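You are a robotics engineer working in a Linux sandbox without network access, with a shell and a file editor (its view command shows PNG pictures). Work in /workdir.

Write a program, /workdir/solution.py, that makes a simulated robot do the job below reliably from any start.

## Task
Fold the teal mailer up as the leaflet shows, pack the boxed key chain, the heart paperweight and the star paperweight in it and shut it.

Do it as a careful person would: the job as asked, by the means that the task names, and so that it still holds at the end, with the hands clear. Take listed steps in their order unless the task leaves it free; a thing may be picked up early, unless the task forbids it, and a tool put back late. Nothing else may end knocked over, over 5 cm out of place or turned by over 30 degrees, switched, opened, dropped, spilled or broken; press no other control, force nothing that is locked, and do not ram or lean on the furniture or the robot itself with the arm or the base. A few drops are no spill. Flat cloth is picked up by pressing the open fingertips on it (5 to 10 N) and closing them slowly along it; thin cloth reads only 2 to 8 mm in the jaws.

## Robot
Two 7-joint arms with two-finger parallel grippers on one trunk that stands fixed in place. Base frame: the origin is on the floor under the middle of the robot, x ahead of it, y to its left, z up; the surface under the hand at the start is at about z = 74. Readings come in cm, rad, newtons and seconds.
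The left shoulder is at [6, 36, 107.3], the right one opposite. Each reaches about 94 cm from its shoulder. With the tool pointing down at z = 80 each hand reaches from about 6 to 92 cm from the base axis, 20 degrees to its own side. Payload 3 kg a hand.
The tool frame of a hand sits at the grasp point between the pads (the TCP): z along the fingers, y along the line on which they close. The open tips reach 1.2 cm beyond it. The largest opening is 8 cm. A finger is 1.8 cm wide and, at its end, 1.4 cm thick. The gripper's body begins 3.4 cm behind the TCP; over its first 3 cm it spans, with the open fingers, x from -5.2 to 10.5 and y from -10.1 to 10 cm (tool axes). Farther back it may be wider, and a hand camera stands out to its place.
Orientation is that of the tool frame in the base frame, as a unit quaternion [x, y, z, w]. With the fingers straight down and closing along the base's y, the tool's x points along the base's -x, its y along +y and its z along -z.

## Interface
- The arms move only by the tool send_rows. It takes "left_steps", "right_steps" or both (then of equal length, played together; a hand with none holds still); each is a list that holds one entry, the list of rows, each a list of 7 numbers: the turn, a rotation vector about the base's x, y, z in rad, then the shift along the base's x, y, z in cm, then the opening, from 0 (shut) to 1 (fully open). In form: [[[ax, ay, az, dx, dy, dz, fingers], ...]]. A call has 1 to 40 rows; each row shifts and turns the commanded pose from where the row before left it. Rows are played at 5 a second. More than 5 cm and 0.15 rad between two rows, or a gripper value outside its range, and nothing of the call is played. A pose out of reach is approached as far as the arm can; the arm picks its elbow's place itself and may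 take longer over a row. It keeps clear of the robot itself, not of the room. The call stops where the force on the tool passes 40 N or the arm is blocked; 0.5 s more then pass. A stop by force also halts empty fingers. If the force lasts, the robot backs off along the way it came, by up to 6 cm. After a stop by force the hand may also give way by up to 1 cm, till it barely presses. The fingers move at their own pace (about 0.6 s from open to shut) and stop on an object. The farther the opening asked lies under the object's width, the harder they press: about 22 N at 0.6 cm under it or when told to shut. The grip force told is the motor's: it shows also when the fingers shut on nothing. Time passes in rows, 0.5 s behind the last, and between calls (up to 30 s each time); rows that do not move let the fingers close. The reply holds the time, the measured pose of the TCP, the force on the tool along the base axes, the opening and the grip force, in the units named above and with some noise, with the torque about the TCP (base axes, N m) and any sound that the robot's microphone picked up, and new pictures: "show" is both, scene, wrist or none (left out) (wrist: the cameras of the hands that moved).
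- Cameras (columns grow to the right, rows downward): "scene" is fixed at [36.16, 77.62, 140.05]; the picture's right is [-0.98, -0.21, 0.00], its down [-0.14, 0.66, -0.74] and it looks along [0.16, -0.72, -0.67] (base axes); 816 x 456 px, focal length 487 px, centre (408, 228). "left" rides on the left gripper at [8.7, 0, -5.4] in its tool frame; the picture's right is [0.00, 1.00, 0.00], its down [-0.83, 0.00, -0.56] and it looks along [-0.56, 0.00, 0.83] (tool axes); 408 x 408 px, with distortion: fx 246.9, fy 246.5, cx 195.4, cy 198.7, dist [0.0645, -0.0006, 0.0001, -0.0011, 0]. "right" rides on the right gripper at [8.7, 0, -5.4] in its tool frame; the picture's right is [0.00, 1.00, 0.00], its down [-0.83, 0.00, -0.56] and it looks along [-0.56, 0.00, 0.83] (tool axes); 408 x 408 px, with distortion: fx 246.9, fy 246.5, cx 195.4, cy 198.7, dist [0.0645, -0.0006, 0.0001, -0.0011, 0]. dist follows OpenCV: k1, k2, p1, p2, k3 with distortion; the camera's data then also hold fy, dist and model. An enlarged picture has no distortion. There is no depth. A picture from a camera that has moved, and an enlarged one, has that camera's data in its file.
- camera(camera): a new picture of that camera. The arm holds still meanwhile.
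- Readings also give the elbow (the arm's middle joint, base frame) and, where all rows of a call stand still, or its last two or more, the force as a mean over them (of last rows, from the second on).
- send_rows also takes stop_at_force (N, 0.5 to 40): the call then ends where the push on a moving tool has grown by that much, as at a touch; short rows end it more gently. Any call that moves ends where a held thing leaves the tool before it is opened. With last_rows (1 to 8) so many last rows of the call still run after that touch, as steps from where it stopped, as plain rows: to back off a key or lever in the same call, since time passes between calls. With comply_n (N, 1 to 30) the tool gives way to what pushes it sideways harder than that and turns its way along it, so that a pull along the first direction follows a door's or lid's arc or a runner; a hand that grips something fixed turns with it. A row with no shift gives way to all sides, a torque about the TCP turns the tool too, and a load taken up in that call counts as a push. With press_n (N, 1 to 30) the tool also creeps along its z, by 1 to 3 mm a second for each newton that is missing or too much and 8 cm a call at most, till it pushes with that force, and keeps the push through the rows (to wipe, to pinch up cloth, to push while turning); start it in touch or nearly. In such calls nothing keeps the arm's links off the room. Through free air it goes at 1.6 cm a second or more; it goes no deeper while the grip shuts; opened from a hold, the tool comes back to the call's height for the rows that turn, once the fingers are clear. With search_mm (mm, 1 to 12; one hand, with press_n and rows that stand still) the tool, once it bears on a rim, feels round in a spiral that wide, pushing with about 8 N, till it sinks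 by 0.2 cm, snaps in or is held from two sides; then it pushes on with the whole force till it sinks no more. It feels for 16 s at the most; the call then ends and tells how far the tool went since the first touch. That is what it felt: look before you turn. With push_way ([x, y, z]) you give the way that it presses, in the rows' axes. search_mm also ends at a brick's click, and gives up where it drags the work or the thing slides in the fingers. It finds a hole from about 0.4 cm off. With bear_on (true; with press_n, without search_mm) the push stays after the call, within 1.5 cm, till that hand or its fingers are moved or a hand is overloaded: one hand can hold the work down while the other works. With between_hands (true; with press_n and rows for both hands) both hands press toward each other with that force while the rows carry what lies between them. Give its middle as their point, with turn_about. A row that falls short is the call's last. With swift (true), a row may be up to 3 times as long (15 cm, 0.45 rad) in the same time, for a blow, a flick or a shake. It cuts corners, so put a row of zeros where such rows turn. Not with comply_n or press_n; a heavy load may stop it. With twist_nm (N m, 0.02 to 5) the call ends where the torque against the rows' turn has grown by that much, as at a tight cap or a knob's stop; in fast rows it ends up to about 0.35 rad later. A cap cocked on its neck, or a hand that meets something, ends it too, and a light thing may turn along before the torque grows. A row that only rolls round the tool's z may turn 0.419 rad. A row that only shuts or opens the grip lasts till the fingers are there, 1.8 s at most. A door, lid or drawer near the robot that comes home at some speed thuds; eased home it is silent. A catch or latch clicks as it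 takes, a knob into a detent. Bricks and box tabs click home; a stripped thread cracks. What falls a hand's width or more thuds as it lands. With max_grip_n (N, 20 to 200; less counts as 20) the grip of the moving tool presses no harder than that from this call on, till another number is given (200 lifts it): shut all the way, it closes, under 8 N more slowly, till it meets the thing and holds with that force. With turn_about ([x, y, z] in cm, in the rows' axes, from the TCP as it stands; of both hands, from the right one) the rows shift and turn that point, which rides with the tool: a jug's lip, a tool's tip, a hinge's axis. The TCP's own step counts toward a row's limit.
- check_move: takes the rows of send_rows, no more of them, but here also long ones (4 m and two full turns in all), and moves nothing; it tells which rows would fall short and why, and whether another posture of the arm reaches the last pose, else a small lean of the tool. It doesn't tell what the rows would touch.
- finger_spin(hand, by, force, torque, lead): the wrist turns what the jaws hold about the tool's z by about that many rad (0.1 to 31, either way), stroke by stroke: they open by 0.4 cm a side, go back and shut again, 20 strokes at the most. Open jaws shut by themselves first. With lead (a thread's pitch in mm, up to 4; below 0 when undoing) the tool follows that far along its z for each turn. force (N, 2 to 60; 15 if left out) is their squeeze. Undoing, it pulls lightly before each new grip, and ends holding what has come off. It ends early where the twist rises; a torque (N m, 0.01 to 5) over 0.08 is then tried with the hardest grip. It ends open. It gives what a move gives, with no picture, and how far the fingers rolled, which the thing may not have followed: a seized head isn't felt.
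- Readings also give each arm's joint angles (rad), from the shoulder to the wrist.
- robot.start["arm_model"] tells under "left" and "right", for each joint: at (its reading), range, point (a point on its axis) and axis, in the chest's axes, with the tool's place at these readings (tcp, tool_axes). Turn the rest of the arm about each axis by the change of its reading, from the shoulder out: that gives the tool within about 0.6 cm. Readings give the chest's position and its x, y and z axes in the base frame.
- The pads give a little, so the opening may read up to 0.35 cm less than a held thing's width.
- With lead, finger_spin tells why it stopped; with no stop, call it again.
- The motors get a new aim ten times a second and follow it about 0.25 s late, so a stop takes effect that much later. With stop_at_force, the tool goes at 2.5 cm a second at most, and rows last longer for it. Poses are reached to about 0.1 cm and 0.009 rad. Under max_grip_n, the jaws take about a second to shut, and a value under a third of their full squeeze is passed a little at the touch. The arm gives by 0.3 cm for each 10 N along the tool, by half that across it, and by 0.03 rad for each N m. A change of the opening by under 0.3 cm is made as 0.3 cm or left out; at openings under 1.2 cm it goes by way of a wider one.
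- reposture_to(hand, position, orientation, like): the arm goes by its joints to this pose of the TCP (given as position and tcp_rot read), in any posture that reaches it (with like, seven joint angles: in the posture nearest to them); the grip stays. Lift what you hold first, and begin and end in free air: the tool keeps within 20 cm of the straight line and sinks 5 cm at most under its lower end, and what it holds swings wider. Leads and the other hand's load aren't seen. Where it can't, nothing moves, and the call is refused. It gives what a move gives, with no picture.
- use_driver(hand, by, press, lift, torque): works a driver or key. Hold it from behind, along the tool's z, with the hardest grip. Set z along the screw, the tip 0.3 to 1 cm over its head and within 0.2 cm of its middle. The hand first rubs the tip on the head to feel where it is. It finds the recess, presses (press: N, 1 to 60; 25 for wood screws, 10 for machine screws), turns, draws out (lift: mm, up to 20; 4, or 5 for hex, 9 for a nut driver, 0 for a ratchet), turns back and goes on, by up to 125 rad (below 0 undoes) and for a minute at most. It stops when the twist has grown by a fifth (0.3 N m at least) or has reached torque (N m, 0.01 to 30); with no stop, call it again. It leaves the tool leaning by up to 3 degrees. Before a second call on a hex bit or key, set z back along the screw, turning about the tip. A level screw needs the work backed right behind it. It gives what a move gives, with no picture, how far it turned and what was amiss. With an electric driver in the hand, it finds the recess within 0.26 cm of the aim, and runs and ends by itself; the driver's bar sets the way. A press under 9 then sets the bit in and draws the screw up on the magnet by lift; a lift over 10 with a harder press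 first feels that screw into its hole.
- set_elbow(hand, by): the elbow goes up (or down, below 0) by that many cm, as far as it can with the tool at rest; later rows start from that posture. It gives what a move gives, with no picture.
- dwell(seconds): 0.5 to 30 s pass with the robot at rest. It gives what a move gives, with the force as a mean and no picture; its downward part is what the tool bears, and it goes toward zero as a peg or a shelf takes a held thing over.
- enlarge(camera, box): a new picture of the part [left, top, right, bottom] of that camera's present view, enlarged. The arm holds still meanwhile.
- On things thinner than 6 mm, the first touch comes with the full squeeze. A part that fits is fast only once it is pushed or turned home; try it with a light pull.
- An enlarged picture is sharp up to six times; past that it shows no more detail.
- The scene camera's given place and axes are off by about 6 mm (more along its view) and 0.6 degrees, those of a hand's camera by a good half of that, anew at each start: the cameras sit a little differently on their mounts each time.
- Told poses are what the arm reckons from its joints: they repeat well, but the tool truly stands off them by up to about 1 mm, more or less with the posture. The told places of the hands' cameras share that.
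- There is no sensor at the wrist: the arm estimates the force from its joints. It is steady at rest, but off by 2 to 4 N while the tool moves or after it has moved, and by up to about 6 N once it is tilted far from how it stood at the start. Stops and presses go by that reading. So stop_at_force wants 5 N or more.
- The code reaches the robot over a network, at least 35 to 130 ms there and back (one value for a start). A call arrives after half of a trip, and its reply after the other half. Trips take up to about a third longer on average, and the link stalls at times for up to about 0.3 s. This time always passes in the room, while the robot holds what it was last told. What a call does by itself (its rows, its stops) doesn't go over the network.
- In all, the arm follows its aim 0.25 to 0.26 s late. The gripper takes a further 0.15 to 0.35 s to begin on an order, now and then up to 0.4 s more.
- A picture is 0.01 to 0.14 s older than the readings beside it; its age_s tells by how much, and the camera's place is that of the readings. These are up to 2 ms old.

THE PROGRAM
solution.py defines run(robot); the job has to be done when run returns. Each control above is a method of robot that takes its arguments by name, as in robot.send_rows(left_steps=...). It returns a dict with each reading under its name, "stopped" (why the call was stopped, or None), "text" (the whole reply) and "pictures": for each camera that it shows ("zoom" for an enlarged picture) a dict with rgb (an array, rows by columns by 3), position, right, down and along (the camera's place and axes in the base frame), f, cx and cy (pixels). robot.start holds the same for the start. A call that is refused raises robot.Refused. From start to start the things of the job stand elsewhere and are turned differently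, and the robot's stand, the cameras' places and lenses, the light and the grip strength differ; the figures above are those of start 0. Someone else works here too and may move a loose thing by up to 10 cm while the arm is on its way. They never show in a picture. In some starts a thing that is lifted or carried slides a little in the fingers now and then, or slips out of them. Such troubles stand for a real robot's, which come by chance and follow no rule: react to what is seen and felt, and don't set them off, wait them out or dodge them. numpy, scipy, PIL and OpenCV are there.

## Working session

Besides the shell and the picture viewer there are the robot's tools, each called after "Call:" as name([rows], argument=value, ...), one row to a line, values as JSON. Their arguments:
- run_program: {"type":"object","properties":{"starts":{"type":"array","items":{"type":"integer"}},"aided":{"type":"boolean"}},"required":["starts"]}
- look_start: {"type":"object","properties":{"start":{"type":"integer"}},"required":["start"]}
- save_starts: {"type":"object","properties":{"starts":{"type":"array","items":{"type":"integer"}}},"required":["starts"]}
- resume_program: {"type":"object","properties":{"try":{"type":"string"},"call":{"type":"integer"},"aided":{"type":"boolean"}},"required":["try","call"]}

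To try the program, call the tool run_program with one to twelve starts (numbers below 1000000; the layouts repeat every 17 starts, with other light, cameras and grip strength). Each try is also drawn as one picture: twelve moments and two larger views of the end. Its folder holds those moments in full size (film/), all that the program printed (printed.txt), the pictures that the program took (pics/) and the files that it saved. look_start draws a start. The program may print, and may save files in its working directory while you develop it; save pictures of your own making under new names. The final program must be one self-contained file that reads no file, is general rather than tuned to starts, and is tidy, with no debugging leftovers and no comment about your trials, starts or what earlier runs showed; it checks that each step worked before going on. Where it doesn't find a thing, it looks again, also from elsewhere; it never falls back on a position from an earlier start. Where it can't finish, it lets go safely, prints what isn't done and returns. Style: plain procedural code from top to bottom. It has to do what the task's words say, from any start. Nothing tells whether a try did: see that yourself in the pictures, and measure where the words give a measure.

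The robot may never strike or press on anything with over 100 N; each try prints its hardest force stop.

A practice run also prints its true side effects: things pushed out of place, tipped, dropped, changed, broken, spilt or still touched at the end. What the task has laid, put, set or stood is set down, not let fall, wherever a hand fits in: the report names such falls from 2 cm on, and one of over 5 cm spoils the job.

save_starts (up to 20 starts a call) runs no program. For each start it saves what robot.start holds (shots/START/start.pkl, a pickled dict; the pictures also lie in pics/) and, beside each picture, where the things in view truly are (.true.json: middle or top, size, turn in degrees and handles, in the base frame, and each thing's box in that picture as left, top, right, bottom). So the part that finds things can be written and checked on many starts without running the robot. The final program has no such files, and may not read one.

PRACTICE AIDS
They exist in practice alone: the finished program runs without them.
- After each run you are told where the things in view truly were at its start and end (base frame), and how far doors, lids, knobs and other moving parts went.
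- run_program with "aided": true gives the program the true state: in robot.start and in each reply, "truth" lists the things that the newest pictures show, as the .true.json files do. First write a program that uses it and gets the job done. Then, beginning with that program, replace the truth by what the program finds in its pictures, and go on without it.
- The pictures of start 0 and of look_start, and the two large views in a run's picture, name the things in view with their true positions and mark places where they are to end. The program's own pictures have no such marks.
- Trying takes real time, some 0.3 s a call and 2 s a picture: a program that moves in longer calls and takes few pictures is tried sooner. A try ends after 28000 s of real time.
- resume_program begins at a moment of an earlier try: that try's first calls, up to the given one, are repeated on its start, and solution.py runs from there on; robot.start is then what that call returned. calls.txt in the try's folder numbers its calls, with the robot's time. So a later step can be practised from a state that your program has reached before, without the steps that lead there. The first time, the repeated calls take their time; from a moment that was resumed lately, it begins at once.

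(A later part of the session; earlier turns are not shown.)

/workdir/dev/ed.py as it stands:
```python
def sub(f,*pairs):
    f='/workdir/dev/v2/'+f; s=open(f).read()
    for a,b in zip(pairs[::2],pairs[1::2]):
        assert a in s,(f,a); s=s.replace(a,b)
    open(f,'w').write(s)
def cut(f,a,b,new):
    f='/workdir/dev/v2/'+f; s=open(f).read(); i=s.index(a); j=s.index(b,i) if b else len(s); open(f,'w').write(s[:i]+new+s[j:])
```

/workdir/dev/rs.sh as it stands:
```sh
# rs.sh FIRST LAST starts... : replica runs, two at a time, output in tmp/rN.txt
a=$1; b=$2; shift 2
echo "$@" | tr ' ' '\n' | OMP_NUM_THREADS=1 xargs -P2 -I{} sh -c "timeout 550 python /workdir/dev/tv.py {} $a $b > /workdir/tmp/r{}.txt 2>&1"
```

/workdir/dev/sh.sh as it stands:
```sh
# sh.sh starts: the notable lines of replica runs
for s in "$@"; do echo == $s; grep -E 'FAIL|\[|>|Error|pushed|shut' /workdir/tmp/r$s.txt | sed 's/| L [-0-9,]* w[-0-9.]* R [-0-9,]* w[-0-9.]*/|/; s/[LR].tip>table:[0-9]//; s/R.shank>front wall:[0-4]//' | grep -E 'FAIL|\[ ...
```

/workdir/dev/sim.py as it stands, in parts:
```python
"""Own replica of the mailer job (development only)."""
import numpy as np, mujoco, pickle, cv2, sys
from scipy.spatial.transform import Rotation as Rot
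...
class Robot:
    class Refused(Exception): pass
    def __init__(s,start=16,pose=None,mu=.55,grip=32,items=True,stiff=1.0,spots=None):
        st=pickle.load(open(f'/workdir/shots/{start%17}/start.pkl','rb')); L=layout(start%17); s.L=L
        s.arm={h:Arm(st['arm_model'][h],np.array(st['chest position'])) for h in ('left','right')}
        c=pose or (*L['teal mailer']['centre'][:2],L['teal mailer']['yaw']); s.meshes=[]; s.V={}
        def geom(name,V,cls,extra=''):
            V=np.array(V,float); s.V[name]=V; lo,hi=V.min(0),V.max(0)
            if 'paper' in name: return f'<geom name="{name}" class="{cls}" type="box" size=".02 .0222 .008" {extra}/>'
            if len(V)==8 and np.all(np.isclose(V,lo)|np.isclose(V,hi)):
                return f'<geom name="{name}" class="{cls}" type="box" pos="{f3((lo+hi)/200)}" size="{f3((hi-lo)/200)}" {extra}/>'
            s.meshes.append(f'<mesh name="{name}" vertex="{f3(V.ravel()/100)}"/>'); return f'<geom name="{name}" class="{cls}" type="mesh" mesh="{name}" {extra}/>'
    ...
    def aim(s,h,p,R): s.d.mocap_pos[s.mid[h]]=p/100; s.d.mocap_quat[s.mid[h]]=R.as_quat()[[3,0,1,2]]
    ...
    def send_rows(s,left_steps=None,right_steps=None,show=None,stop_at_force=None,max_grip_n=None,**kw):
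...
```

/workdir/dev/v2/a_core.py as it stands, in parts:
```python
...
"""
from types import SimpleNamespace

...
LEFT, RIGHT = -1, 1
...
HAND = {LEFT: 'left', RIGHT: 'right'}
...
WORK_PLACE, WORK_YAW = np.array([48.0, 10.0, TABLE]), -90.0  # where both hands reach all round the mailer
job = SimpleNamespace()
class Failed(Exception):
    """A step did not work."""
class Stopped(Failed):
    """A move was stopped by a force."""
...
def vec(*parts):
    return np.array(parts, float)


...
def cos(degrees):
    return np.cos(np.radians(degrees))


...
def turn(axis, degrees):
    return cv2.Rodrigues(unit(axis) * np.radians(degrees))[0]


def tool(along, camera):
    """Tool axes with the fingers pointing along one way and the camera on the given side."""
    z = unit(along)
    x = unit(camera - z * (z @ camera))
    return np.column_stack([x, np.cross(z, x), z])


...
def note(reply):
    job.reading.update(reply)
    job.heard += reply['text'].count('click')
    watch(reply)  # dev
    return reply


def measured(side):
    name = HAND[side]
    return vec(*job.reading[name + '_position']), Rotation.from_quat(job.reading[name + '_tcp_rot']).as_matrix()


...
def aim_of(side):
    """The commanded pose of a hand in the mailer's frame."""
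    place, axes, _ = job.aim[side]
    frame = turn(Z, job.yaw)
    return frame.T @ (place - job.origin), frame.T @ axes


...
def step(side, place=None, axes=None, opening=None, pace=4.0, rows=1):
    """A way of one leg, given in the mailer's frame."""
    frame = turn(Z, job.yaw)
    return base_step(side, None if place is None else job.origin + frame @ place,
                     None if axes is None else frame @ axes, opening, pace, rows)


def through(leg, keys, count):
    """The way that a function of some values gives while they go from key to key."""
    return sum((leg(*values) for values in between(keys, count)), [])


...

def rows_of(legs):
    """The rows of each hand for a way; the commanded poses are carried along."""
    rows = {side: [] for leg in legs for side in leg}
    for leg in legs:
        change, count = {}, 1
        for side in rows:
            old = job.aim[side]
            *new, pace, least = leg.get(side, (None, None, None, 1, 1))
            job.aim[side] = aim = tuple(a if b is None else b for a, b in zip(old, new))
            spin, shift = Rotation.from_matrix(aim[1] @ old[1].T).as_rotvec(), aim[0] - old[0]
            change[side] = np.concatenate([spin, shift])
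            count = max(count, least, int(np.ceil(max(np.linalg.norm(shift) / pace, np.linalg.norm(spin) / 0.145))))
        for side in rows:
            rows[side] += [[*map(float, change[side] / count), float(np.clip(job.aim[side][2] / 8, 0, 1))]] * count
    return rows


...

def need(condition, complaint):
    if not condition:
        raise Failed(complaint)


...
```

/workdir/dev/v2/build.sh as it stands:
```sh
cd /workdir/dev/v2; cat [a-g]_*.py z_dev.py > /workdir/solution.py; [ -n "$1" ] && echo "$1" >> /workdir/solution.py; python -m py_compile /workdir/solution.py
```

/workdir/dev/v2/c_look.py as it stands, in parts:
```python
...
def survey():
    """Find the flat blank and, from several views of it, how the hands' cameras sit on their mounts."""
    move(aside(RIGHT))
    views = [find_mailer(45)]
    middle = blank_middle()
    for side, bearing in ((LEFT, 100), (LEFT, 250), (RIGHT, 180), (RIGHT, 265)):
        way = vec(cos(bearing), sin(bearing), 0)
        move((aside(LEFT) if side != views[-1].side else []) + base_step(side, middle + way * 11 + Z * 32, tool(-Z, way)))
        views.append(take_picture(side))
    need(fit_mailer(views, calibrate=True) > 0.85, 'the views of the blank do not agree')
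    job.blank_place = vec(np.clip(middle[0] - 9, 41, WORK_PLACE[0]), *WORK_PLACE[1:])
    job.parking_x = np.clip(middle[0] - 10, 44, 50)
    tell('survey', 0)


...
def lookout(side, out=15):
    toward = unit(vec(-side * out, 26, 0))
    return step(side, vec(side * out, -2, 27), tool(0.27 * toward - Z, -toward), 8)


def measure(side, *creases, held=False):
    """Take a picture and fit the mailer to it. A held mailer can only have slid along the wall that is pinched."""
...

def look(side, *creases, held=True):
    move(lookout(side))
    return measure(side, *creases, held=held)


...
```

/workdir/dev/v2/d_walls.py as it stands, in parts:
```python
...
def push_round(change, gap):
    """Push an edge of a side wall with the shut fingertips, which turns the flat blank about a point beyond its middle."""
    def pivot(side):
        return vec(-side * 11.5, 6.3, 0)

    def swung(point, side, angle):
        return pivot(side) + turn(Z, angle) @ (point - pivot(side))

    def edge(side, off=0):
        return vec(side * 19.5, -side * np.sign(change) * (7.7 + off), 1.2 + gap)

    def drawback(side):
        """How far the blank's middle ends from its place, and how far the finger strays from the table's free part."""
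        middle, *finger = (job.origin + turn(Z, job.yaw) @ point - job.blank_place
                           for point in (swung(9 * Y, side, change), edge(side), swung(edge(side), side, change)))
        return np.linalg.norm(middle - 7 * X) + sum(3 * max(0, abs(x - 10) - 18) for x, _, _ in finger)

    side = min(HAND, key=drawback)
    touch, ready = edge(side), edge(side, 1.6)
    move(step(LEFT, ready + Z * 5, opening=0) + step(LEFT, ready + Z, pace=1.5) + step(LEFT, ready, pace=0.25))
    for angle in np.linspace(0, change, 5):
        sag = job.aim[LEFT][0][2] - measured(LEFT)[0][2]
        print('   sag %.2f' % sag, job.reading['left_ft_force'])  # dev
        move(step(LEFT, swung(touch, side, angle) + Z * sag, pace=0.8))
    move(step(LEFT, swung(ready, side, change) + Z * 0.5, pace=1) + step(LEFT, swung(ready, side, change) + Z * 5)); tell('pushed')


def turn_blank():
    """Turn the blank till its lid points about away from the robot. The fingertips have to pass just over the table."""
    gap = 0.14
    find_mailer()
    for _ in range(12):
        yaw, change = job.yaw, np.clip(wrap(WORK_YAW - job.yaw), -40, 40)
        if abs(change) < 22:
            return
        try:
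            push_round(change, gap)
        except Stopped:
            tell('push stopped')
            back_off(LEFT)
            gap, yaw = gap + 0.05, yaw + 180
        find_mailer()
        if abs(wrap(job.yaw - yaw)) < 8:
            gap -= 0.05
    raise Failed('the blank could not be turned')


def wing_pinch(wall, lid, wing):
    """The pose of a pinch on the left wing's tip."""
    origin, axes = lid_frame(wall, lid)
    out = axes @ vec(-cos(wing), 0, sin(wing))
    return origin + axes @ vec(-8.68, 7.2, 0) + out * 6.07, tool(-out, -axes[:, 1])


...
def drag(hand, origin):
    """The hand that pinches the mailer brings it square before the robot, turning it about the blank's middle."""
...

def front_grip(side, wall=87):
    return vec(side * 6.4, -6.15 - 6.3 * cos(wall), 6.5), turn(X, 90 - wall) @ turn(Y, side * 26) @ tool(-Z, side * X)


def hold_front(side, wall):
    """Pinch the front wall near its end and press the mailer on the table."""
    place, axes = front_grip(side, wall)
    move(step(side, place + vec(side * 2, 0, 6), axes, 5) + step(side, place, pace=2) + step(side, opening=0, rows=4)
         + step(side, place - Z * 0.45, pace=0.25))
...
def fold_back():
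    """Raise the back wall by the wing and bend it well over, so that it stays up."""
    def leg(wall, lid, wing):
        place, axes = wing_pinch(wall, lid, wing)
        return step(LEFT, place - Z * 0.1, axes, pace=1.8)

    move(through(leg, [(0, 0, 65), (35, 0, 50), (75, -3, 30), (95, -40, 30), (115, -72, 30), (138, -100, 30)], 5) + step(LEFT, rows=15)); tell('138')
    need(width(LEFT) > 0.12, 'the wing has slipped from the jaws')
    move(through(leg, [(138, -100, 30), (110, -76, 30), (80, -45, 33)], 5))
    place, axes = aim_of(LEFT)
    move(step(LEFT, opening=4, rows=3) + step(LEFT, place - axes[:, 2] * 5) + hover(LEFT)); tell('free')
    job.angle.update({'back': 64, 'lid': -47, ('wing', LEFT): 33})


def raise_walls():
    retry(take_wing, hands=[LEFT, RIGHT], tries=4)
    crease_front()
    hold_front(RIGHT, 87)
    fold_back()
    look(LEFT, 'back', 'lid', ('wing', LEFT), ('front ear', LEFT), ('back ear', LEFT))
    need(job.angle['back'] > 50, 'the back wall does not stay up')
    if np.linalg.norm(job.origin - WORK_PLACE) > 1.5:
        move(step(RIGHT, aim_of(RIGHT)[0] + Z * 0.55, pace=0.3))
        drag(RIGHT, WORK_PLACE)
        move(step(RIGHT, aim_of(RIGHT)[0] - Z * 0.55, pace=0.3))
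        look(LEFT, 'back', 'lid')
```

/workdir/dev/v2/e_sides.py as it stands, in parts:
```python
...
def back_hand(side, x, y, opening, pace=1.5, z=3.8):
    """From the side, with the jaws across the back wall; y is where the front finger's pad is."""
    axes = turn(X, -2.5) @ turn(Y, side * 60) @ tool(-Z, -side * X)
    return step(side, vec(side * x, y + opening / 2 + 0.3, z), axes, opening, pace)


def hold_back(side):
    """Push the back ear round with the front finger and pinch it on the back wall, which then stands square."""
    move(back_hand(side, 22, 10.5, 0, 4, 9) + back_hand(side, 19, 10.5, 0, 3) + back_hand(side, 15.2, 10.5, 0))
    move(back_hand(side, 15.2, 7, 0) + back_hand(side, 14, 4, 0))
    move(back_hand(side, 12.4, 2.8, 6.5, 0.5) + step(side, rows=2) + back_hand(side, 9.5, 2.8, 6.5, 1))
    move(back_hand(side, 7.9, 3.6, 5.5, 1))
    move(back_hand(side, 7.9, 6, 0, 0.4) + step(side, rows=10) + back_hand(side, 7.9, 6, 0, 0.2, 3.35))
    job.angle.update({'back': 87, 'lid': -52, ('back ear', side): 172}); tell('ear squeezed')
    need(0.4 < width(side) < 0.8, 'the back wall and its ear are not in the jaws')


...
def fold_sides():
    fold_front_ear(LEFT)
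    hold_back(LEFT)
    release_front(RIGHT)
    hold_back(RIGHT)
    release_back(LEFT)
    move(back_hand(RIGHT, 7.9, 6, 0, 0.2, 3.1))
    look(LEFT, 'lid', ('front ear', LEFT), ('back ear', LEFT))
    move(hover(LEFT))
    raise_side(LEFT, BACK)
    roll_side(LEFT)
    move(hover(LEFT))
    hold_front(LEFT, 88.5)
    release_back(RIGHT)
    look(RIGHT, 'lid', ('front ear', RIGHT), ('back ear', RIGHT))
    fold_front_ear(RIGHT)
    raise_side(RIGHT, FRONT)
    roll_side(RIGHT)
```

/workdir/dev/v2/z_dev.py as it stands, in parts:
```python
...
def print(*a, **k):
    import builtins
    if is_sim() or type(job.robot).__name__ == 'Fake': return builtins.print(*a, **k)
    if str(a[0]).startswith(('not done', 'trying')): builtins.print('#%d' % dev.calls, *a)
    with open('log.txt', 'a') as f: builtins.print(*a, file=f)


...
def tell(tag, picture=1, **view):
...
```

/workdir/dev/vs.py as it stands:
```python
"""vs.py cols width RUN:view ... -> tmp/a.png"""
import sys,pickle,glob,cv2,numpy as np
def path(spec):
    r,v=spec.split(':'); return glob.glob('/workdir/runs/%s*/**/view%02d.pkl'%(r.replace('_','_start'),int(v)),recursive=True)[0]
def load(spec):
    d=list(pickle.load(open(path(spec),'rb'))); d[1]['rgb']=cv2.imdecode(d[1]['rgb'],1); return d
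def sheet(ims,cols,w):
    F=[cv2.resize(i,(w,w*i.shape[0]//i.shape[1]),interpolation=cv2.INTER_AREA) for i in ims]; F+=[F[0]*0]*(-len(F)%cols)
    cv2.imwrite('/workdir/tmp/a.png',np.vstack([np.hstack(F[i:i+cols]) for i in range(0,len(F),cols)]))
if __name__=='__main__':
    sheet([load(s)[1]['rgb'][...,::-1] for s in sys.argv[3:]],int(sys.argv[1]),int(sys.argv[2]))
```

```bash
cd /workdir; for s in 20 31; do echo == $s; sed -n '/cleared/,$p' runs/050_start$s/log.txt | grep -v sag | cut -c1-150; done; grep -h sag runs/050_start2[015]/log.txt | awk '{printf "%s ", $2}'; grep -h -A1 'stopped' runs/050_start25/log.txt | cut -c1-150
```

```text
== 20
#47  79 cleared: d -0.1,0.0,0.1 -0/0 |  | L -1,0,-1 w8.00 R -2,-2,-1 w7.97 
  v13 q1.00 d -0.2,0.1,0.1 -0/0 
#57  98 pushed: d -6.8,-6.9,0.1 -37/0 |  | L -1,-0,-1 w0.00 R 1,-1,0 w7.97 
  v14 q1.00 d -0.2,-0.1,0.1 0/0 
#67 119 pushed: d -6.6,-6.8,0.1 -37/0 |  | L -0,-0,-2 w0.00 R -0,-2,0 w7.97 
  v15 q1.00 d -0.1,-0.1,0.1 0/0 
  v16 q0.99 d -0.2,-0.0,0.1 -0/0 lw2/0
#78 139 prise: d 0.5,-0.1,0.2 -1/0 | lw14 | L 2,-2,0 w7.30 R 1,-0,1 w7.97 
  v17 q0.99 d -0.2,-0.1,0.2 -1/0 lw13/14
#87 158 prise: d 0.2,-0.1,0.2 -1/0 | lw21 | L 3,-3,1 w7.26 R 1,-1,2 w7.97 
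  v18 q0.99 d -0.3,-0.0,0.2 0/0 lw18/21
#96 173 prise: d -0.1,0.0,0.2 0/0 | lw29 | L 4,-1,0 w7.23 R -1,-1,1 w7.97 
  v19 q0.99 d -0.3,-0.1,0.2 -0/0 lw26/29
#101 181 hook: d -0.3,-0.0,0.5 -0/2 | lw63 | L -2,0,-0 w0.26 R 0,-1,1 w7.97 
#103 182 drag: d -0.3,-0.1,0.5 0/2 |  | L -3,-1,0 w0.26 R 1,-1,0 w7.97 
  v20 q0.86 d 0.3,-0.1,0.5 1/2 lw57/63
#108 190 lowered: d 0.3,-0.1,1.7 1/7 | lid3 B3 | L -2,-2,1 w0.26 R -0,-1,1 w3.97 
#110 192 pinched: d 0.4,-0.4,0.8 1/3 | lid-1 F47 | L -1,-6,0 w0.26 R -1,3,0 w0.26 
#119 210 held: d 0.4,0.7,0.1 2/0 | lfe-63 lw66 F158 rfe-63 | L -4,5,-0 w0.26 R -1,-6,12 w3.04 
#122 217 holds: d 0.8,0.1,0.3 1/1 | lfe-30 lid1 lw64 B1 F86 rfe-30 | L 1,-4,0 w0.26 R -2,1,11 w0.29 
#125 227 138: d 0.4,-0.8,0.1 6/0 | lid-84 lw23 B122 F88 | L -5,-3,12 w0.29 R 1,-3,12 w0.38 
#128 234 free: d 1.0,0.0,0.2 -0/0 | lid-41 lw34 B56 | L -1,-1,-0 w3.97 R -2,-1,8 w0.29 
  v21 q0.94 d -0.0,-0.1,0.2 -0/0 B56/56 lid-40/-41 lw35/34 lfe-31/-30 lbe0/0
#133 246 ear in: d 0.1,0.2,0.2 -0/0 | lfe166 | L -1,-1,0 w0.00 R 1,-0,10 w0.29 
#135 248 ear free: d 0.1,0.2,0.2 -0/0 | lfe93 | L 0,-1,-1 w0.00 R 1,0,8 w0.29 
#141 264 ear squeezed: d 1.6,0.2,0.2 -9/0 | lid-43 B94 lbe34 F92 | L -20,14,20 w1.09 R 15,-10,14 w0.54 
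not done: the back wall and its ear are not in the jaws
#142 264 FAILED: d 1.6,0.2,0.2 -9/0 |  | L -20,14,20 w1.09 R 15,-10,14 w0.54 
== 31
#47  75 cleared: d 0.1,-0.0,0.1 0/0 |  | L -0,-0,-1 w7.99 R 0,-1,-2 w7.94 
  v13 q1.00 d -0.0,-0.0,0.1 0/0 
  v14 q1.00 d -0.1,0.0,0.1 -0/0 lw1/0
#58  95 prise: d 0.8,-0.0,0.2 -1/0 | lw14 | L -0,1,-0 w7.32 R 0,-1,-2 w7.94 
  v15 q1.00 d -0.1,-0.0,0.2 0/0 lw11/14
#67 115 prise: d 0.8,0.0,0.2 -1/0 | lw23 | L 1,1,1 w7.26 R 0,-2,-1 w7.94 
  v16 q0.99 d -0.1,0.0,0.2 -0/0 lw22/23
#72 122 hook: d -0.4,0.2,0.4 -0/1 | lw63 | L 2,1,-2 w0.27 R -0,-2,-2 w7.94 
#74 123 drag: d -0.5,0.1,0.4 0/1 |  | L 2,1,-1 w0.27 R 1,-2,-2 w7.94 
  v17 q0.84 d 0.4,-0.1,0.4 1/2 lw60/63
#79 132 lowered: d 0.3,-0.1,1.6 1/7 | B3 lid4 | L 1,0,-1 w0.27 R 1,0,-2 w3.94 
#81 134 pinched: d 0.3,-0.4,0.9 1/4 | lid-0 F46 | L 2,-3,-1 w0.27 R -0,2,-2 w0.27 
#90 150 held: d 0.6,0.6,0.1 2/0 | lw65 lfe-69 F160 rfe-69 | L 1,5,-1 w0.27 R 1,-5,7 w3.05 
#93 158 holds: d 0.7,0.1,0.2 1/0 | B0 lfe-35 F86 rfe-35 | L 3,-3,-2 w0.27 R -4,0,14 w0.30 
#96 168 138: d 0.2,-0.9,0.1 7/0 | B121 lw20 lid-86 F87 | L -2,-3,13 w0.46 R -1,-4,11 w0.43 
#99 174 free: d 0.9,0.1,0.2 1/0 | B55 lw33 lid-42 | L 1,0,0 w3.97 R -2,0,6 w0.27 
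  v18 q0.90 d 0.1,0.1,0.2 -0/0 B55/55 lid-41/-42 lw34/33 lfe-36/-35 lbe2/0
  v19 q0.90 d 0.2,0.1,0.1 0/0 B52/52 lid-43/-44
#109 189 ear in: d 0.2,0.2,0.2 0/0 | B52 lfe162 | L 2,1,-2 w0.00 R 0,-2,9 w0.27 
#111 191 ear free: d 0.2,0.2,0.1 0/0 | lfe91 | L 1,0,-1 w0.00 R 2,-2,8 w0.27 
#117 204 ear squeezed: d 1.8,0.2,0.1 -10/0 | B94 lbe36 lid-44 F92 | L -15,9,11 w1.24 R 12,-9,9 w0.54 
not done: the back wall and its ear are not in the jaws
#118 204 FAILED: d 1.8,0.2,0.1 -10/0 |  | L -15,9,11 w1.24 R 12,-9,9 w0.54 
0.02 0.00 -0.07 -0.03 -0.06 -0.11 -0.16 -0.10 -0.17 -0.11 0.10 0.15 0.08 0.19 0.05 0.08 0.02 0.04 0.06 0.09 0.05 0.02 -0.09 -0.04 -0.03     stopped in row 20 (left hand): the force on the tool passed its limit at 40 N (the readings are from after the stop); the commanded pose is now th
#62 102 push stopped: d -0.2,-0.1,0.1 -0/0 |  | L 1,-1,2 w0.00 R -1,1,-0 w8.00 
  v16 q1.00 d -0.2,-0.1,0.1 -0/0 
--
    stopped in row 9 (right hand): the held thing left the tool; the commanded pose is now the measured one
not done: stopped in row 9 (right hand): the held thing left the tool; the commanded pose is now the measured one
#209 380 FAILED: d -0.1,0.1,0.2 0/0 | rbe90 rfe90 rt69 ri109 | L -0,-2,1 w0.28 R -1,0,0 w1.23 
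```

```bash
cd /workdir; for s in 21 25; do echo == $s; sed -n '/ holds/,$p' runs/050_start$s/log.txt | grep -v sag | cut -c1-140; done; cd dev; python - <<'E'
import vs
for r,k in (('050_20',21),('050_21',21),('050_25',24),('050_31',18)):
    d=vs.load('%s:%d'%(r,k)); print(r,d[2]['right_gripper_force'],d[2]['right_grip_width'])
E
```

```text
== 21
#113 198 holds: d 0.1,0.2,0.2 1/0 | F87 lfe-36 rfe-36 | L 1,2,-2 w0.22 R 5,-2,14 w0.28 
#116 208 138: d -0.0,-0.3,0.1 2/0 | B132 lid-95 lw26 | L -3,-3,9 w0.25 R 4,-3,12 w0.28 
#119 214 free: d 0.1,-0.1,0.2 1/0 | B62 lw34 | L -2,2,-1 w4.03 R 4,-3,12 w0.28 
  v20 q0.95 d -0.0,0.0,0.2 0/0 B62/62 lid-45/-47 lw35/34 lfe-34/-36 lbe-0/0
  v21 q0.93 d 0.0,0.1,0.1 -0/0 B59/60 lid-46/-48
#129 230 ear in: d -0.1,0.1,0.2 0/0 | B60 lfe162 lid-48 | L -1,3,-1 w0.00 R 1,-1,7 w0.28 
#131 232 ear free: d -0.1,0.2,0.1 0/0 | lfe91 | L -0,2,-2 w0.00 R 2,-2,9 w0.28 
#137 245 ear squeezed: d -0.1,0.1,0.1 0/0 | B87 lbe172 lid-52 | L -3,0,14 w0.59 R 1,-1,7 w0.28 
#144 263 ear squeezed: d -0.1,0.2,0.2 0/0 | rbe172 | L -2,-0,13 w0.59 R 8,-5,11 w0.59 
  v22 q0.96 d -0.0,0.0,0.2 -0/0 lid-50/-52 lfe90/91 lbe214/104
#152 276 lifted: d -0.1,-0.1,2.9 -3/20 | B90 lbe103 rfe-30 | L -0,1,-2 w6.51 R 1,-2,-2 w0.56 
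#155 280 down: d -0.1,0.6,0.2 -2/0 | lo14 B87 lt7 li6 | L -1,1,-4 w6.51 R 4,-6,18 w0.56 
#157 285 upright: d -0.1,0.6,0.2 -2/0 | lo90 lt10 li9 | L -4,3,1 w6.51 R 1,-3,18 w0.56 
#159 288 let go: d -0.1,0.6,0.2 -2/0 | lo45 lt1 li1 | L -2,1,-3 w3.29 R 2,-4,18 w0.56 
#162 294 180: d -0.1,0.6,0.1 -2/0 | lo86 lt86 li17 | L 0,2,2 w3.32 R 1,-3,17 w0.56 
#165 297 down: d 0.1,0.6,0.1 -2/0 | lo90 lbe93 lt99 li51 | L -1,2,2 w3.29 R 4,-1,18 w0.56 
    heard: click, click / stopped in row 9 (left hand): the held thing left the tool; the commanded pose is now the measured one
not done: stopped in row 9 (left hand): the held thing left the tool; the commanded pose is now the measured one
#167 301 FAILED: d 0.1,0.6,0.2 -1/0 | lbe90 lt80 li100 | L -1,2,-1 w0.93 R 0,-1,-0 w0.56 
== 25
#120 212 holds: d 0.5,-0.1,0.4 2/1 | lfe-36 F87 lw63 B0 rfe-36 | L 0,-2,1 w0.25 R -3,-2,15 w0.28 
#123 223 138: d 0.2,-1.0,0.1 6/0 | lw23 lid-86 B122 | L -4,-6,16 w0.30 R -0,-3,13 w0.35 
#126 229 free: d 0.8,-0.1,0.2 1/0 | lw33 B56 | L 0,-0,0 w3.95 R -3,1,5 w0.28 
  v22 q0.90 d 0.1,-0.0,0.2 1/0 B56/56 lid-42/-42 lw34/? lfe-36/-36 lbe2/0
  v23 q0.89 d 0.2,0.0,0.2 0/0 B55/54 lid-42/-43
#136 245 ear in: d 0.1,-0.0,0.2 0/0 | lfe161 lid-43 B54 | L -3,2,0 w0.00 R -2,2,8 w0.28 
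#138 247 ear free: d 0.1,-0.0,0.2 0/0 | lfe90 | L -0,-0,-1 w0.00 R 1,1,9 w0.28 
#144 261 ear squeezed: d 0.2,-0.1,0.1 0/0 | lid-46 lbe172 B85 | L -1,-6,16 w0.62 R -0,1,7 w0.28 
#151 280 ear squeezed: d 0.2,0.1,0.2 1/0 | B87 rbe172 | L -2,-4,16 w0.60 R 0,2,10 w0.62 
  v24 q0.93 d 0.1,-0.0,0.2 0/0 lid-44/-46 lfe90/90 lbe213/104
#159 294 lifted: d 0.2,-0.1,2.9 -3/21 | F90 lbe103 B90 rw-0 rfe-32 | L -1,0,0 w6.50 R -0,1,-0 w0.57 
#162 298 down: d 0.1,0.4,0.2 -2/0 | lo15 B87 lt7 li7 rfe-30 | L -2,-0,-0 w6.50 R -1,1,17 w0.57 
#164 303 upright: d 0.1,0.5,0.2 -2/0 | lo90 lt10 li8 | L -2,1,-1 w6.53 R 3,-3,16 w0.57 
#166 306 let go: d -0.0,0.5,0.2 -2/0 | lo45 lt1 li1 | L 0,1,0 w3.30 R 1,-0,16 w0.57 
#169 312 180: d -0.0,0.6,0.1 -3/0 | lo86 rw1 lt84 li17 | L -1,-2,4 w3.30 R 1,-3,17 w0.57 
#172 315 down: d 0.1,0.6,0.1 -2/0 | lfe94 lo90 lbe93 lt99 li50 | L -8,0,9 w3.33 R 1,-2,17 w0.57 
#174 319 w 0.9: d 0.3,0.6,0.1 -2/0 | lfe90 lbe90 lt80 li100 | L -1,1,6 w0.97 R 3,-1,17 w0.57 
#176 320 pressed: d 0.3,0.6,0.1 -2/0 | lt88 li92 | L -5,-3,24 w1.00 R 2,1,16 w0.57 
#178 325 off: d 0.2,0.6,0.2 -2/0 |  | L -1,1,1 w2.50 R 2,0,16 w0.57 
  v25 q0.93 d -0.1,-0.0,0.2 -0/0 lo91/90 lid-43/-45 lw32/?
#183 334 holds: d -0.1,0.3,0.1 -1/0 | F87 li90 | L 4,3,10 w0.28 R -1,-2,17 w0.60 
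  v26 q0.95 d 0.0,-0.1,0.2 0/0 lid-43/-45 rfe-32/-30 rbe162/104
#189 350 ear in: d 0.0,0.3,0.2 0/0 | rbe104 rfe164 | L -4,-1,15 w0.28 R -0,2,-0 w0.00 
#191 352 ear free: d 0.0,0.2,0.2 0/0 | rfe92 | L -2,3,8 w0.28 R -1,1,-1 w0.00 
#194 356 lifted: d 0.0,0.7,2.9 0/23 | F90 ro-2 | L -1,0,-0 w0.28 R -1,0,1 w6.50 
#197 361 down: d 0.0,0.1,0.3 1/2 | ro15 rt7 ri6 | L -3,-5,18 w0.28 R 1,1,-2 w6.50 
#199 366 upright: d -0.1,0.1,0.3 1/1 | ro90 | L 2,-0,15 w0.28 R 2,1,-1 w6.50 
#201 369 let go: d 0.0,0.1,0.3 1/1 | ro45 rt1 ri1 | L -1,0,19 w0.28 R -0,-0,-1 w3.27 
#204 375 180: d -0.1,0.1,0.2 1/0 | ro85 rt87 ri11 | L -4,-3,25 w0.28 R -1,3,3 w3.30 
#207 377 down: d 0.0,0.1,0.2 0/0 | rbe93 ro90 rt99 ri49 | L -3,-3,22 w0.28 R -2,0,3 w3.30 
    stopped in row 9 (right hand): the held thing left the tool; the commanded pose is now the measured one
not done: stopped in row 9 (right hand): the held thing left the tool; the commanded pose is now the measured one
#209 380 FAILED: d -0.1,0.1,0.2 0/0 | rbe90 rfe90 rt69 ri109 | L -0,-2,1 w0.28 R -1,0,0 w1.23 
050_20 36.5 0.29
050_21 35.8 0.28
050_25 40.8 0.6
050_31 31.4 0.27
```

```bash
cd /workdir/dev; python - <<'E'
from ed import *
cut('a_core.py','def rows_of','def need','''def change_of(old, new):
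    return np.concatenate([Rotation.from_matrix(new[1] @ old[1].T).as_rotvec(), new[0] - old[0]])


def aims_of(legs):
    """The aims of both hands (place, axes and opening) after each row of a way."""
    aims = [job.aim]
    for leg in legs:
        old, change, opening, count = aims[-1], {}, {}, 1
        for side in HAND:
            *new, pace, least = leg.get(side, (None, None, None, 1, 1))
            new = [a if b is None else b for a, b in zip(old[side], new)]
            change[side], opening[side] = change_of(old[side], new), new[2]
            count = max(count, least, int(np.ceil(max(np.linalg.norm(change[side][:3]) / 0.145, np.linalg.norm(change[side][3:]) / pace))))
        aims += [{side: (old[side][0] + change[side][3:] * part, cv2.Rodrigues(change[side][:3] * part)[0] @ old[side][1], opening[side])
                  for side in HAND} for part in np.arange(1, count + 1) / count]
    return aims[1:]


def move(legs, **options):
    """Play a way; it fails where a force stops it or a hand falls short. Card that snaps out of a pinch does not end it."""
    sides, aims = {side for leg in legs for side in leg}, aims_of(legs)
    while aims:
        call = [job.aim] + aims[:int(np.ceil(len(aims) / np.ceil(len(aims) / 40)))]
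        steps = {HAND[side] + '_steps': [[[*map(float, change_of(old[side], new[side])), float(np.clip(new[side][2] / 8, 0, 1))]
                                          for old, new in zip(call, call[1:])]] for side in sides}
        stop = note(job.robot.send_rows(**steps, **options))['stopped']
        done = int(re.search(r'row (\\d+)|$', stop or '').group(1) or len(call) - 1)
        job.aim = {side: (*measured(side), call[done][side][2]) for side in HAND} if stop else call[-1]
        if stop and 'left the tool' not in stop:
            raise Stopped(stop.split('(the')[0])
        if stop:
            return move([{side: (*aim[side], 4.0, 1) for side in HAND} for aim in aims[done - 1:]], **options)
        aims = aims[done:]
    for side in sides:
        if np.linalg.norm(measured(side)[0] - job.aim[side][0]) > 1.7:
            job.aim = {**job.aim, side: (*measured(side), job.aim[side][2])}
            raise Failed('the %s hand fell short of its aim' % HAND[side])


''')
sub('a_core.py','from types import','import re\nfrom types import')
sub('c_look.py','''    for side, bearing in ((LEFT, 100), (LEFT, 250), (RIGHT, 180), (RIGHT, 265)):''','''    for side, bearing, height in ((LEFT, 100, 30), (LEFT, 230, 14), (RIGHT, 180, 36), (RIGHT, 265, 26), (RIGHT, 215, 12)):''','middle + way * 11 + Z * 32','middle + way * 11 + Z * height')
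sub('d_walls.py','''    move(step(LEFT, ready + Z * 5, opening=0) + step(LEFT, ready + Z, pace=1.5) + step(LEFT, ready, pace=0.25))
    for angle in np.linspace(0, change, 5):
        sag = job.aim[LEFT][0][2] - measured(LEFT)[0][2]
        print('   sag %.2f' % sag, job.reading['left_ft_force'])  # dev
        move(step(LEFT, swung(touch, side, angle) + Z * sag, pace=0.8))
''','''    move(step(LEFT, ready + Z * 5, opening=0) + step(LEFT, ready + Z * 1.2, pace=1.5) + step(LEFT, ready + Z * 0.5, pace=0.3))
    for place, pace in [(ready, 0.15)] + [(swung(touch, side, angle), 0.8) for angle in np.linspace(0, change, 6)]:
        sag = job.aim[LEFT][0][2] - measured(LEFT)[0][2]
        move(step(LEFT, place + Z * sag, pace=pace))
''','gap = 0.14','gap = 0.16',
'''def front_grip(side, wall=87):
    return vec(side * 6.4, -6.15 - 6.3 * cos(wall), 6.5), turn(X, 90 - wall) @ turn(Y, side * 26) @ tool(-Z, side * X)


def hold_front(side, wall):
    """Pinch the front wall near its end and press the mailer on the table."""
    place, axes = front_grip(side, wall)
''','''def hold_front(side, wall, out=6.4):
    """Pinch the front wall, out cm from its middle, and press the mailer on the table."""
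    place = vec(side * out, -6.15 - 6.3 * cos(wall), 6.5)
    axes = turn(X, 90 - wall) @ turn(Y, side * 26) @ tool(-Z, side * X)
''',
'''    move(through(leg, [(0, 0, 65), (35, 0, 50)''','''    move(step(LEFT, opening=1.5, rows=4))
    measure(LEFT, ('wing', LEFT), held=True)
    move(step(LEFT, *wing_pinch(0, 0, 65), pace=0.5) + step(LEFT, opening=0, rows=4)); tell('regrip')
    move(through(leg, [(0, 0, 65), (35, 0, 50)''',
'''    hold_front(RIGHT, 87)
    fold_back()''','''    hold_front(RIGHT, 87, -3)
    fold_back()''',
'''    if np.linalg.norm(job.origin - WORK_PLACE) > 1.5:
        move(step(RIGHT, aim_of(RIGHT)[0] + Z * 0.55, pace=0.3))
        drag(RIGHT, WORK_PLACE)
        move(step(RIGHT, aim_of(RIGHT)[0] - Z * 0.55, pace=0.3))
        look(LEFT, 'back', 'lid')
''','''    move(step(RIGHT, aim_of(RIGHT)[0] + Z * 0.45, pace=0.3))
    drag(RIGHT, WORK_PLACE)
    move(step(RIGHT, opening=3, rows=4) + step(RIGHT, aim_of(RIGHT)[0] + Z * 4))
    hold_front(RIGHT, 87)
    look(LEFT, 'back', 'lid')
''')
sub('e_sides.py','''    move(back_hand(side, 22, 10.5, 0, 4, 9) + back_hand(side, 19, 10.5, 0, 3) + back_hand(side, 15.2, 10.5, 0))
    move(back_hand(side, 15.2, 7, 0) + back_hand(side, 14, 4, 0))
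    move(back_hand(side, 12.4, 2.8, 6.5, 0.5) + step(side, rows=2) + back_hand(side, 9.5, 2.8, 6.5, 1))
''','''    sag = cos(job.angle['back'])
    behind, high = max(10.5, 7.6 + 7 * sag), 3.8 + 2.8 * sag
    move(back_hand(side, 22, behind, 0, 4, 9) + back_hand(side, 19, behind, 0, 3) + back_hand(side, 15.2, behind, 0))
    move(back_hand(side, 15.2, 7, 0, z=(high + 3.8) / 2) + back_hand(side, 14, 4, 0, z=high))
    move(back_hand(side, 12.4, 2.8, 6.5, 0.5, high) + step(side, rows=2) + back_hand(side, 9.5, 2.8, 6.5, 1, high)); tell('ear round')
''')
s=open('sim.py').read()
s=s.replace("grip=32,","grip=float(os.environ.get('GRIP',32)),").replace("stiff=1.0,","stiff=float(os.environ.get('STIFF',1)),").replace("import numpy as np, mujoco,","import os, numpy as np, mujoco,")
open('sim.py','w').write(s)
E
GRIP=24 sh rs.sh 0 3 14 3; for s in 14 3; do sed -n '/ hook/,/ear squeezed/p' ../tmp/r$s.txt | cut -c1-190; head -3 ../tmp/r$s.txt | cut -c1-150; tail -2 ../tmp/r$s.txt | cut -c1-150; done
```

```text
#71 106 hook: d 0.3,0.0,0.2 -0/0 | lw62 | L 2,-1,4 w0.28 R 0,0,0 w8.00 
#72 108 drag: d 0.1,0.1,0.2 -0/0 | lw64 | L -0,0,2 w0.28 R 0,0,0 w8.00 
  v0 q1.00 d -0.0,0.0,0.2 -0/0 lw61/64
#76 116 lowered: d 0.0,0.1,1.3 0/7 | F2 B4 lid3 | L -0,0,1 w0.28 R -0,-0,-0 w4.01 R.shank>front wall:0
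#77 117 pinched: d 0.0,-0.2,0.6 -0/3 | F46 lid-1 | L 0,-5,2 w0.28 R -1,4,0 w0.28 R.shank>front wall:1
#85 134 held: d 0.1,0.3,0.1 1/0 | F163 B-0 lfe-64 rfe-64 | L -1,3,2 w0.28 R -0,-2,5 w3.05 [r q3 0.1]
#87 140 holds: d 0.1,0.2,0.2 0/0 | F86 lfe-35 rfe-35 | L -0,0,1 w0.28 R 1,1,18 w0.28 R.cam>front wall:9
  v0 q0.85 d 0.1,0.0,0.2 -0/0 lw56/59
#90 143 regrip: d 0.1,0.2,0.2 0/0 |  | L -1,-0,-0 w0.28 R 1,1,18 w0.28 R.cam>front wall:6
#92 153 138: d 0.0,0.1,0.1 1/0 | B137 lid-98 lfe-32 lbe-2 lw29 rfe-32 rbe-2 | L -1,1,4 w0.28 R 1,0,16 w0.28 R.cam>front wall:6
#94 159 free: d 0.0,0.1,0.2 1/0 | B71 lid-51 lbe-0 lw33 rbe-0 | L 0,0,0 w4.00 R 0,0,15 w0.28 R.cam>front wall:7 [l q4 1.1]
  v0 q0.98 d -0.0,0.0,0.2 -0/0 B69/71 lid-50/-51 lw30/32 lfe-36/-32 lbe-3/-0
#100 168 holds: d -0.0,0.0,0.2 -0/0 | B63 lid-57 | L 0,0,0 w8.00 R -0,-0,13 w0.28 R.cam>front wall:7 [l q4 0.9]
  v0 q0.99 d -0.0,-0.0,0.2 -0/0 B63/63 lid-57/-57
#104 177 ear in: d 0.0,0.1,0.2 -1/0 | lfe160 lw31 rfe-31 | L -1,1,0 w-0.28 R -0,-0,11 w0.28 L.shank>l front ear:1 [l q4 0.7]
#105 179 ear free: d 0.0,0.1,0.2 -1/0 | lfe95 | L 0,0,0 w-0.28 R 0,0,10 w0.28 
#108 188 ear round: d -0.1,-0.0,0.2 0/0 | B71 lfe92 lbe110 | L -1,0,0 w6.50 R 0,-0,9 w0.28 L.palm>l lid wing:0
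#110 193 ear squeezed: d -0.0,0.0,0.1 -0/0 | B86 lid-69 lbe172 lw35 | L -1,0,14 w0.69 R 0,-0,8 w0.28 L.palm>l lid wing:1 L.shank>back wall:2 L.bracket>l lid wing:2
  v0 q1.00 d 0.0,0.1,0.1 -0/0 
#13  22 survey: d -0.0,-0.0,0.1 -0/0 |  | L 0,0,0 w8.00 R 0,0,0 w8.00 
  v0 sta 0.90 e-0.1,-0.1 1; hea 0.92 e-0.2,0.0 6; box 0.93 e0.0,0.1 1
#157 306 off: d -0.1,0.1,0.1 1/0 |  | L -2,0,6 w0.28 R 0,0,0 w2.50 R.palm>r wall top:9
  v0 q1.00 d -0.1,-0.1,0.1 -0/0 ro90/90 lid-60/-57 rw0/4
  v0 q1.00 d -0.2,0.3,0.1 -0/0 
#13  22 survey: d -0.0,-0.0,0.1 -0/0 |  | L 0,0,0 w8.00 R 0,0,0 w8.00 
  v0 hea 0.95 e-0.1,-0.2 -5; sta 0.86 e-0.3,-0.1 0; box 0.92 e0.0,0.0 0
FAILED the star paperweight is not in the jaws
#73  90 failed: d -0.0,-0.0,0.1 -0/0 |  | L 0,0,0 w8.00 R 0,0,-0 w5.95 
```

```bash
cd /workdir/dev; python - <<'E'
from ed import *
sub('d_walls.py','turn(Y, side * 26) @ tool(-Z, side * X)\n    move(step(side, place + vec(side * 2','turn(Y, side * (16.4 + 1.5 * out)) @ tool(-Z, side * X)\n    move(step(side, place + vec(side * 2')
sub('e_sides.py',"look(LEFT, 'lid', ('front ear', LEFT), ('back ear', LEFT))","look(LEFT, 'lid', ('front ear', LEFT))","look(RIGHT, 'lid', ('front ear', RIGHT), ('back ear', RIGHT))","look(RIGHT, 'lid', ('front ear', RIGHT))")
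s=open('sim.py').read()
s=s.replace("            if 'paper' in name:","            if 'star' in name: return f'<geom name=\"{name}\" class=\"{cls}\" type=\"cylinder\" size=\".0213 .008\" {extra}/>'\n            if 'paper' in name:")
open('sim.py','w').write(s)
E
GRIP=24 sh rs.sh 0 6 14 3; sh sh.sh 14 3 | grep -vE 'lid wing:[0-5]|inner wall:[0-3]|wall top'
```

```text
== 14
#22  32 gripped: d -0.0,-0.0,0.1 -0/0 |  | [r q4 0.3]
#24  34 carried: d -0.0,-0.0,0.1 -0/0 |  | [r q4 0.4]
#85 134 held: d 0.1,0.3,0.1 1/0 | F163 B-0 lfe-64 rfe-64 | [r q3 0.1]
#94 159 free: d 0.0,0.1,0.2 0/0 | B71 lid-51 lbe-0 lw33 rbe-0 | [l q4 1.1]
#100 168 holds: d 0.1,-0.0,0.2 0/0 | B64 lid-56 | [arms 1.9] [l q4 0.9]
#104 177 ear in: d 0.1,0.1,0.2 -1/0 | lfe160 lw31 rfe-31 | L.shank>l front ear:0 [l q4 0.7]
#149 288 upright: d -0.1,0.1,0.2 1/0 | rbe97 ro90 | [arms 2.7]
#234 478 28: d -0.1,-0.0,0.1 -0/0 | B90 lid24 | R.shank>lid:2
#236 483 42: d -0.1,-0.0,0.1 -0/0 | B84 lid52 tuck107 | R.shank>lid:1
#239 494 pressed: d -0.1,-0.0,0.1 -0/0 | F85 B90 lid91 tuck88 | R.shank>lid:2
#241 503 shut: d -0.1,-0.0,0.1 -0/0 |  | 
== 3
#60  93 pushed: d -6.3,-7.8,0.1 -35/0 |  | 
#71 114 pushed: d -6.3,-7.4,0.1 -35/0 |  | 
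#107 176 pinched: d 0.2,-0.2,0.6 0/3 | F47 lid-2 |  R.palm>table:13
#130 226 holds: d 0.1,-0.0,0.2 -0/0 | B68 lid-53 | [arms 2.6]
#134 235 ear in: d 0.1,0.1,0.2 -1/0 | B66 lid-55 lfe160 lw31 rfe-30 | L.shank>l front ear:1 [l q4 0.7]
#264 536 28: d -0.1,-0.0,0.1 0/0 | B90 lid24 | R.shank>lid:1
#266 540 42: d -0.1,-0.0,0.1 0/0 | B84 lid52 tuck106 | R.shank>lid:1
#269 551 pressed: d -0.1,-0.0,0.1 0/0 | F85 B90 lid91 tuck88 | R.shank>lid:2
#271 560 shut: d -0.1,-0.0,0.1 0/0 |  | 
```

```bash
cd /workdir/dev; python - <<'E'
from ed import *
sub('c_look.py','''def look(side, *creases, held=True):
    move(lookout(side))''','''def look(side, *creases, held=True, out=15):
    move(lookout(side, out))''')
sub('d_walls.py',"('front ear', LEFT), ('back ear', LEFT))\n    need","('front ear', LEFT), ('back ear', LEFT), out=23)\n    need","""    look(LEFT, 'back', 'lid')
""","""    look(LEFT, 'back', 'lid', out=18)
""")
E
sh v2/build.sh
```

```text
(no output)
```

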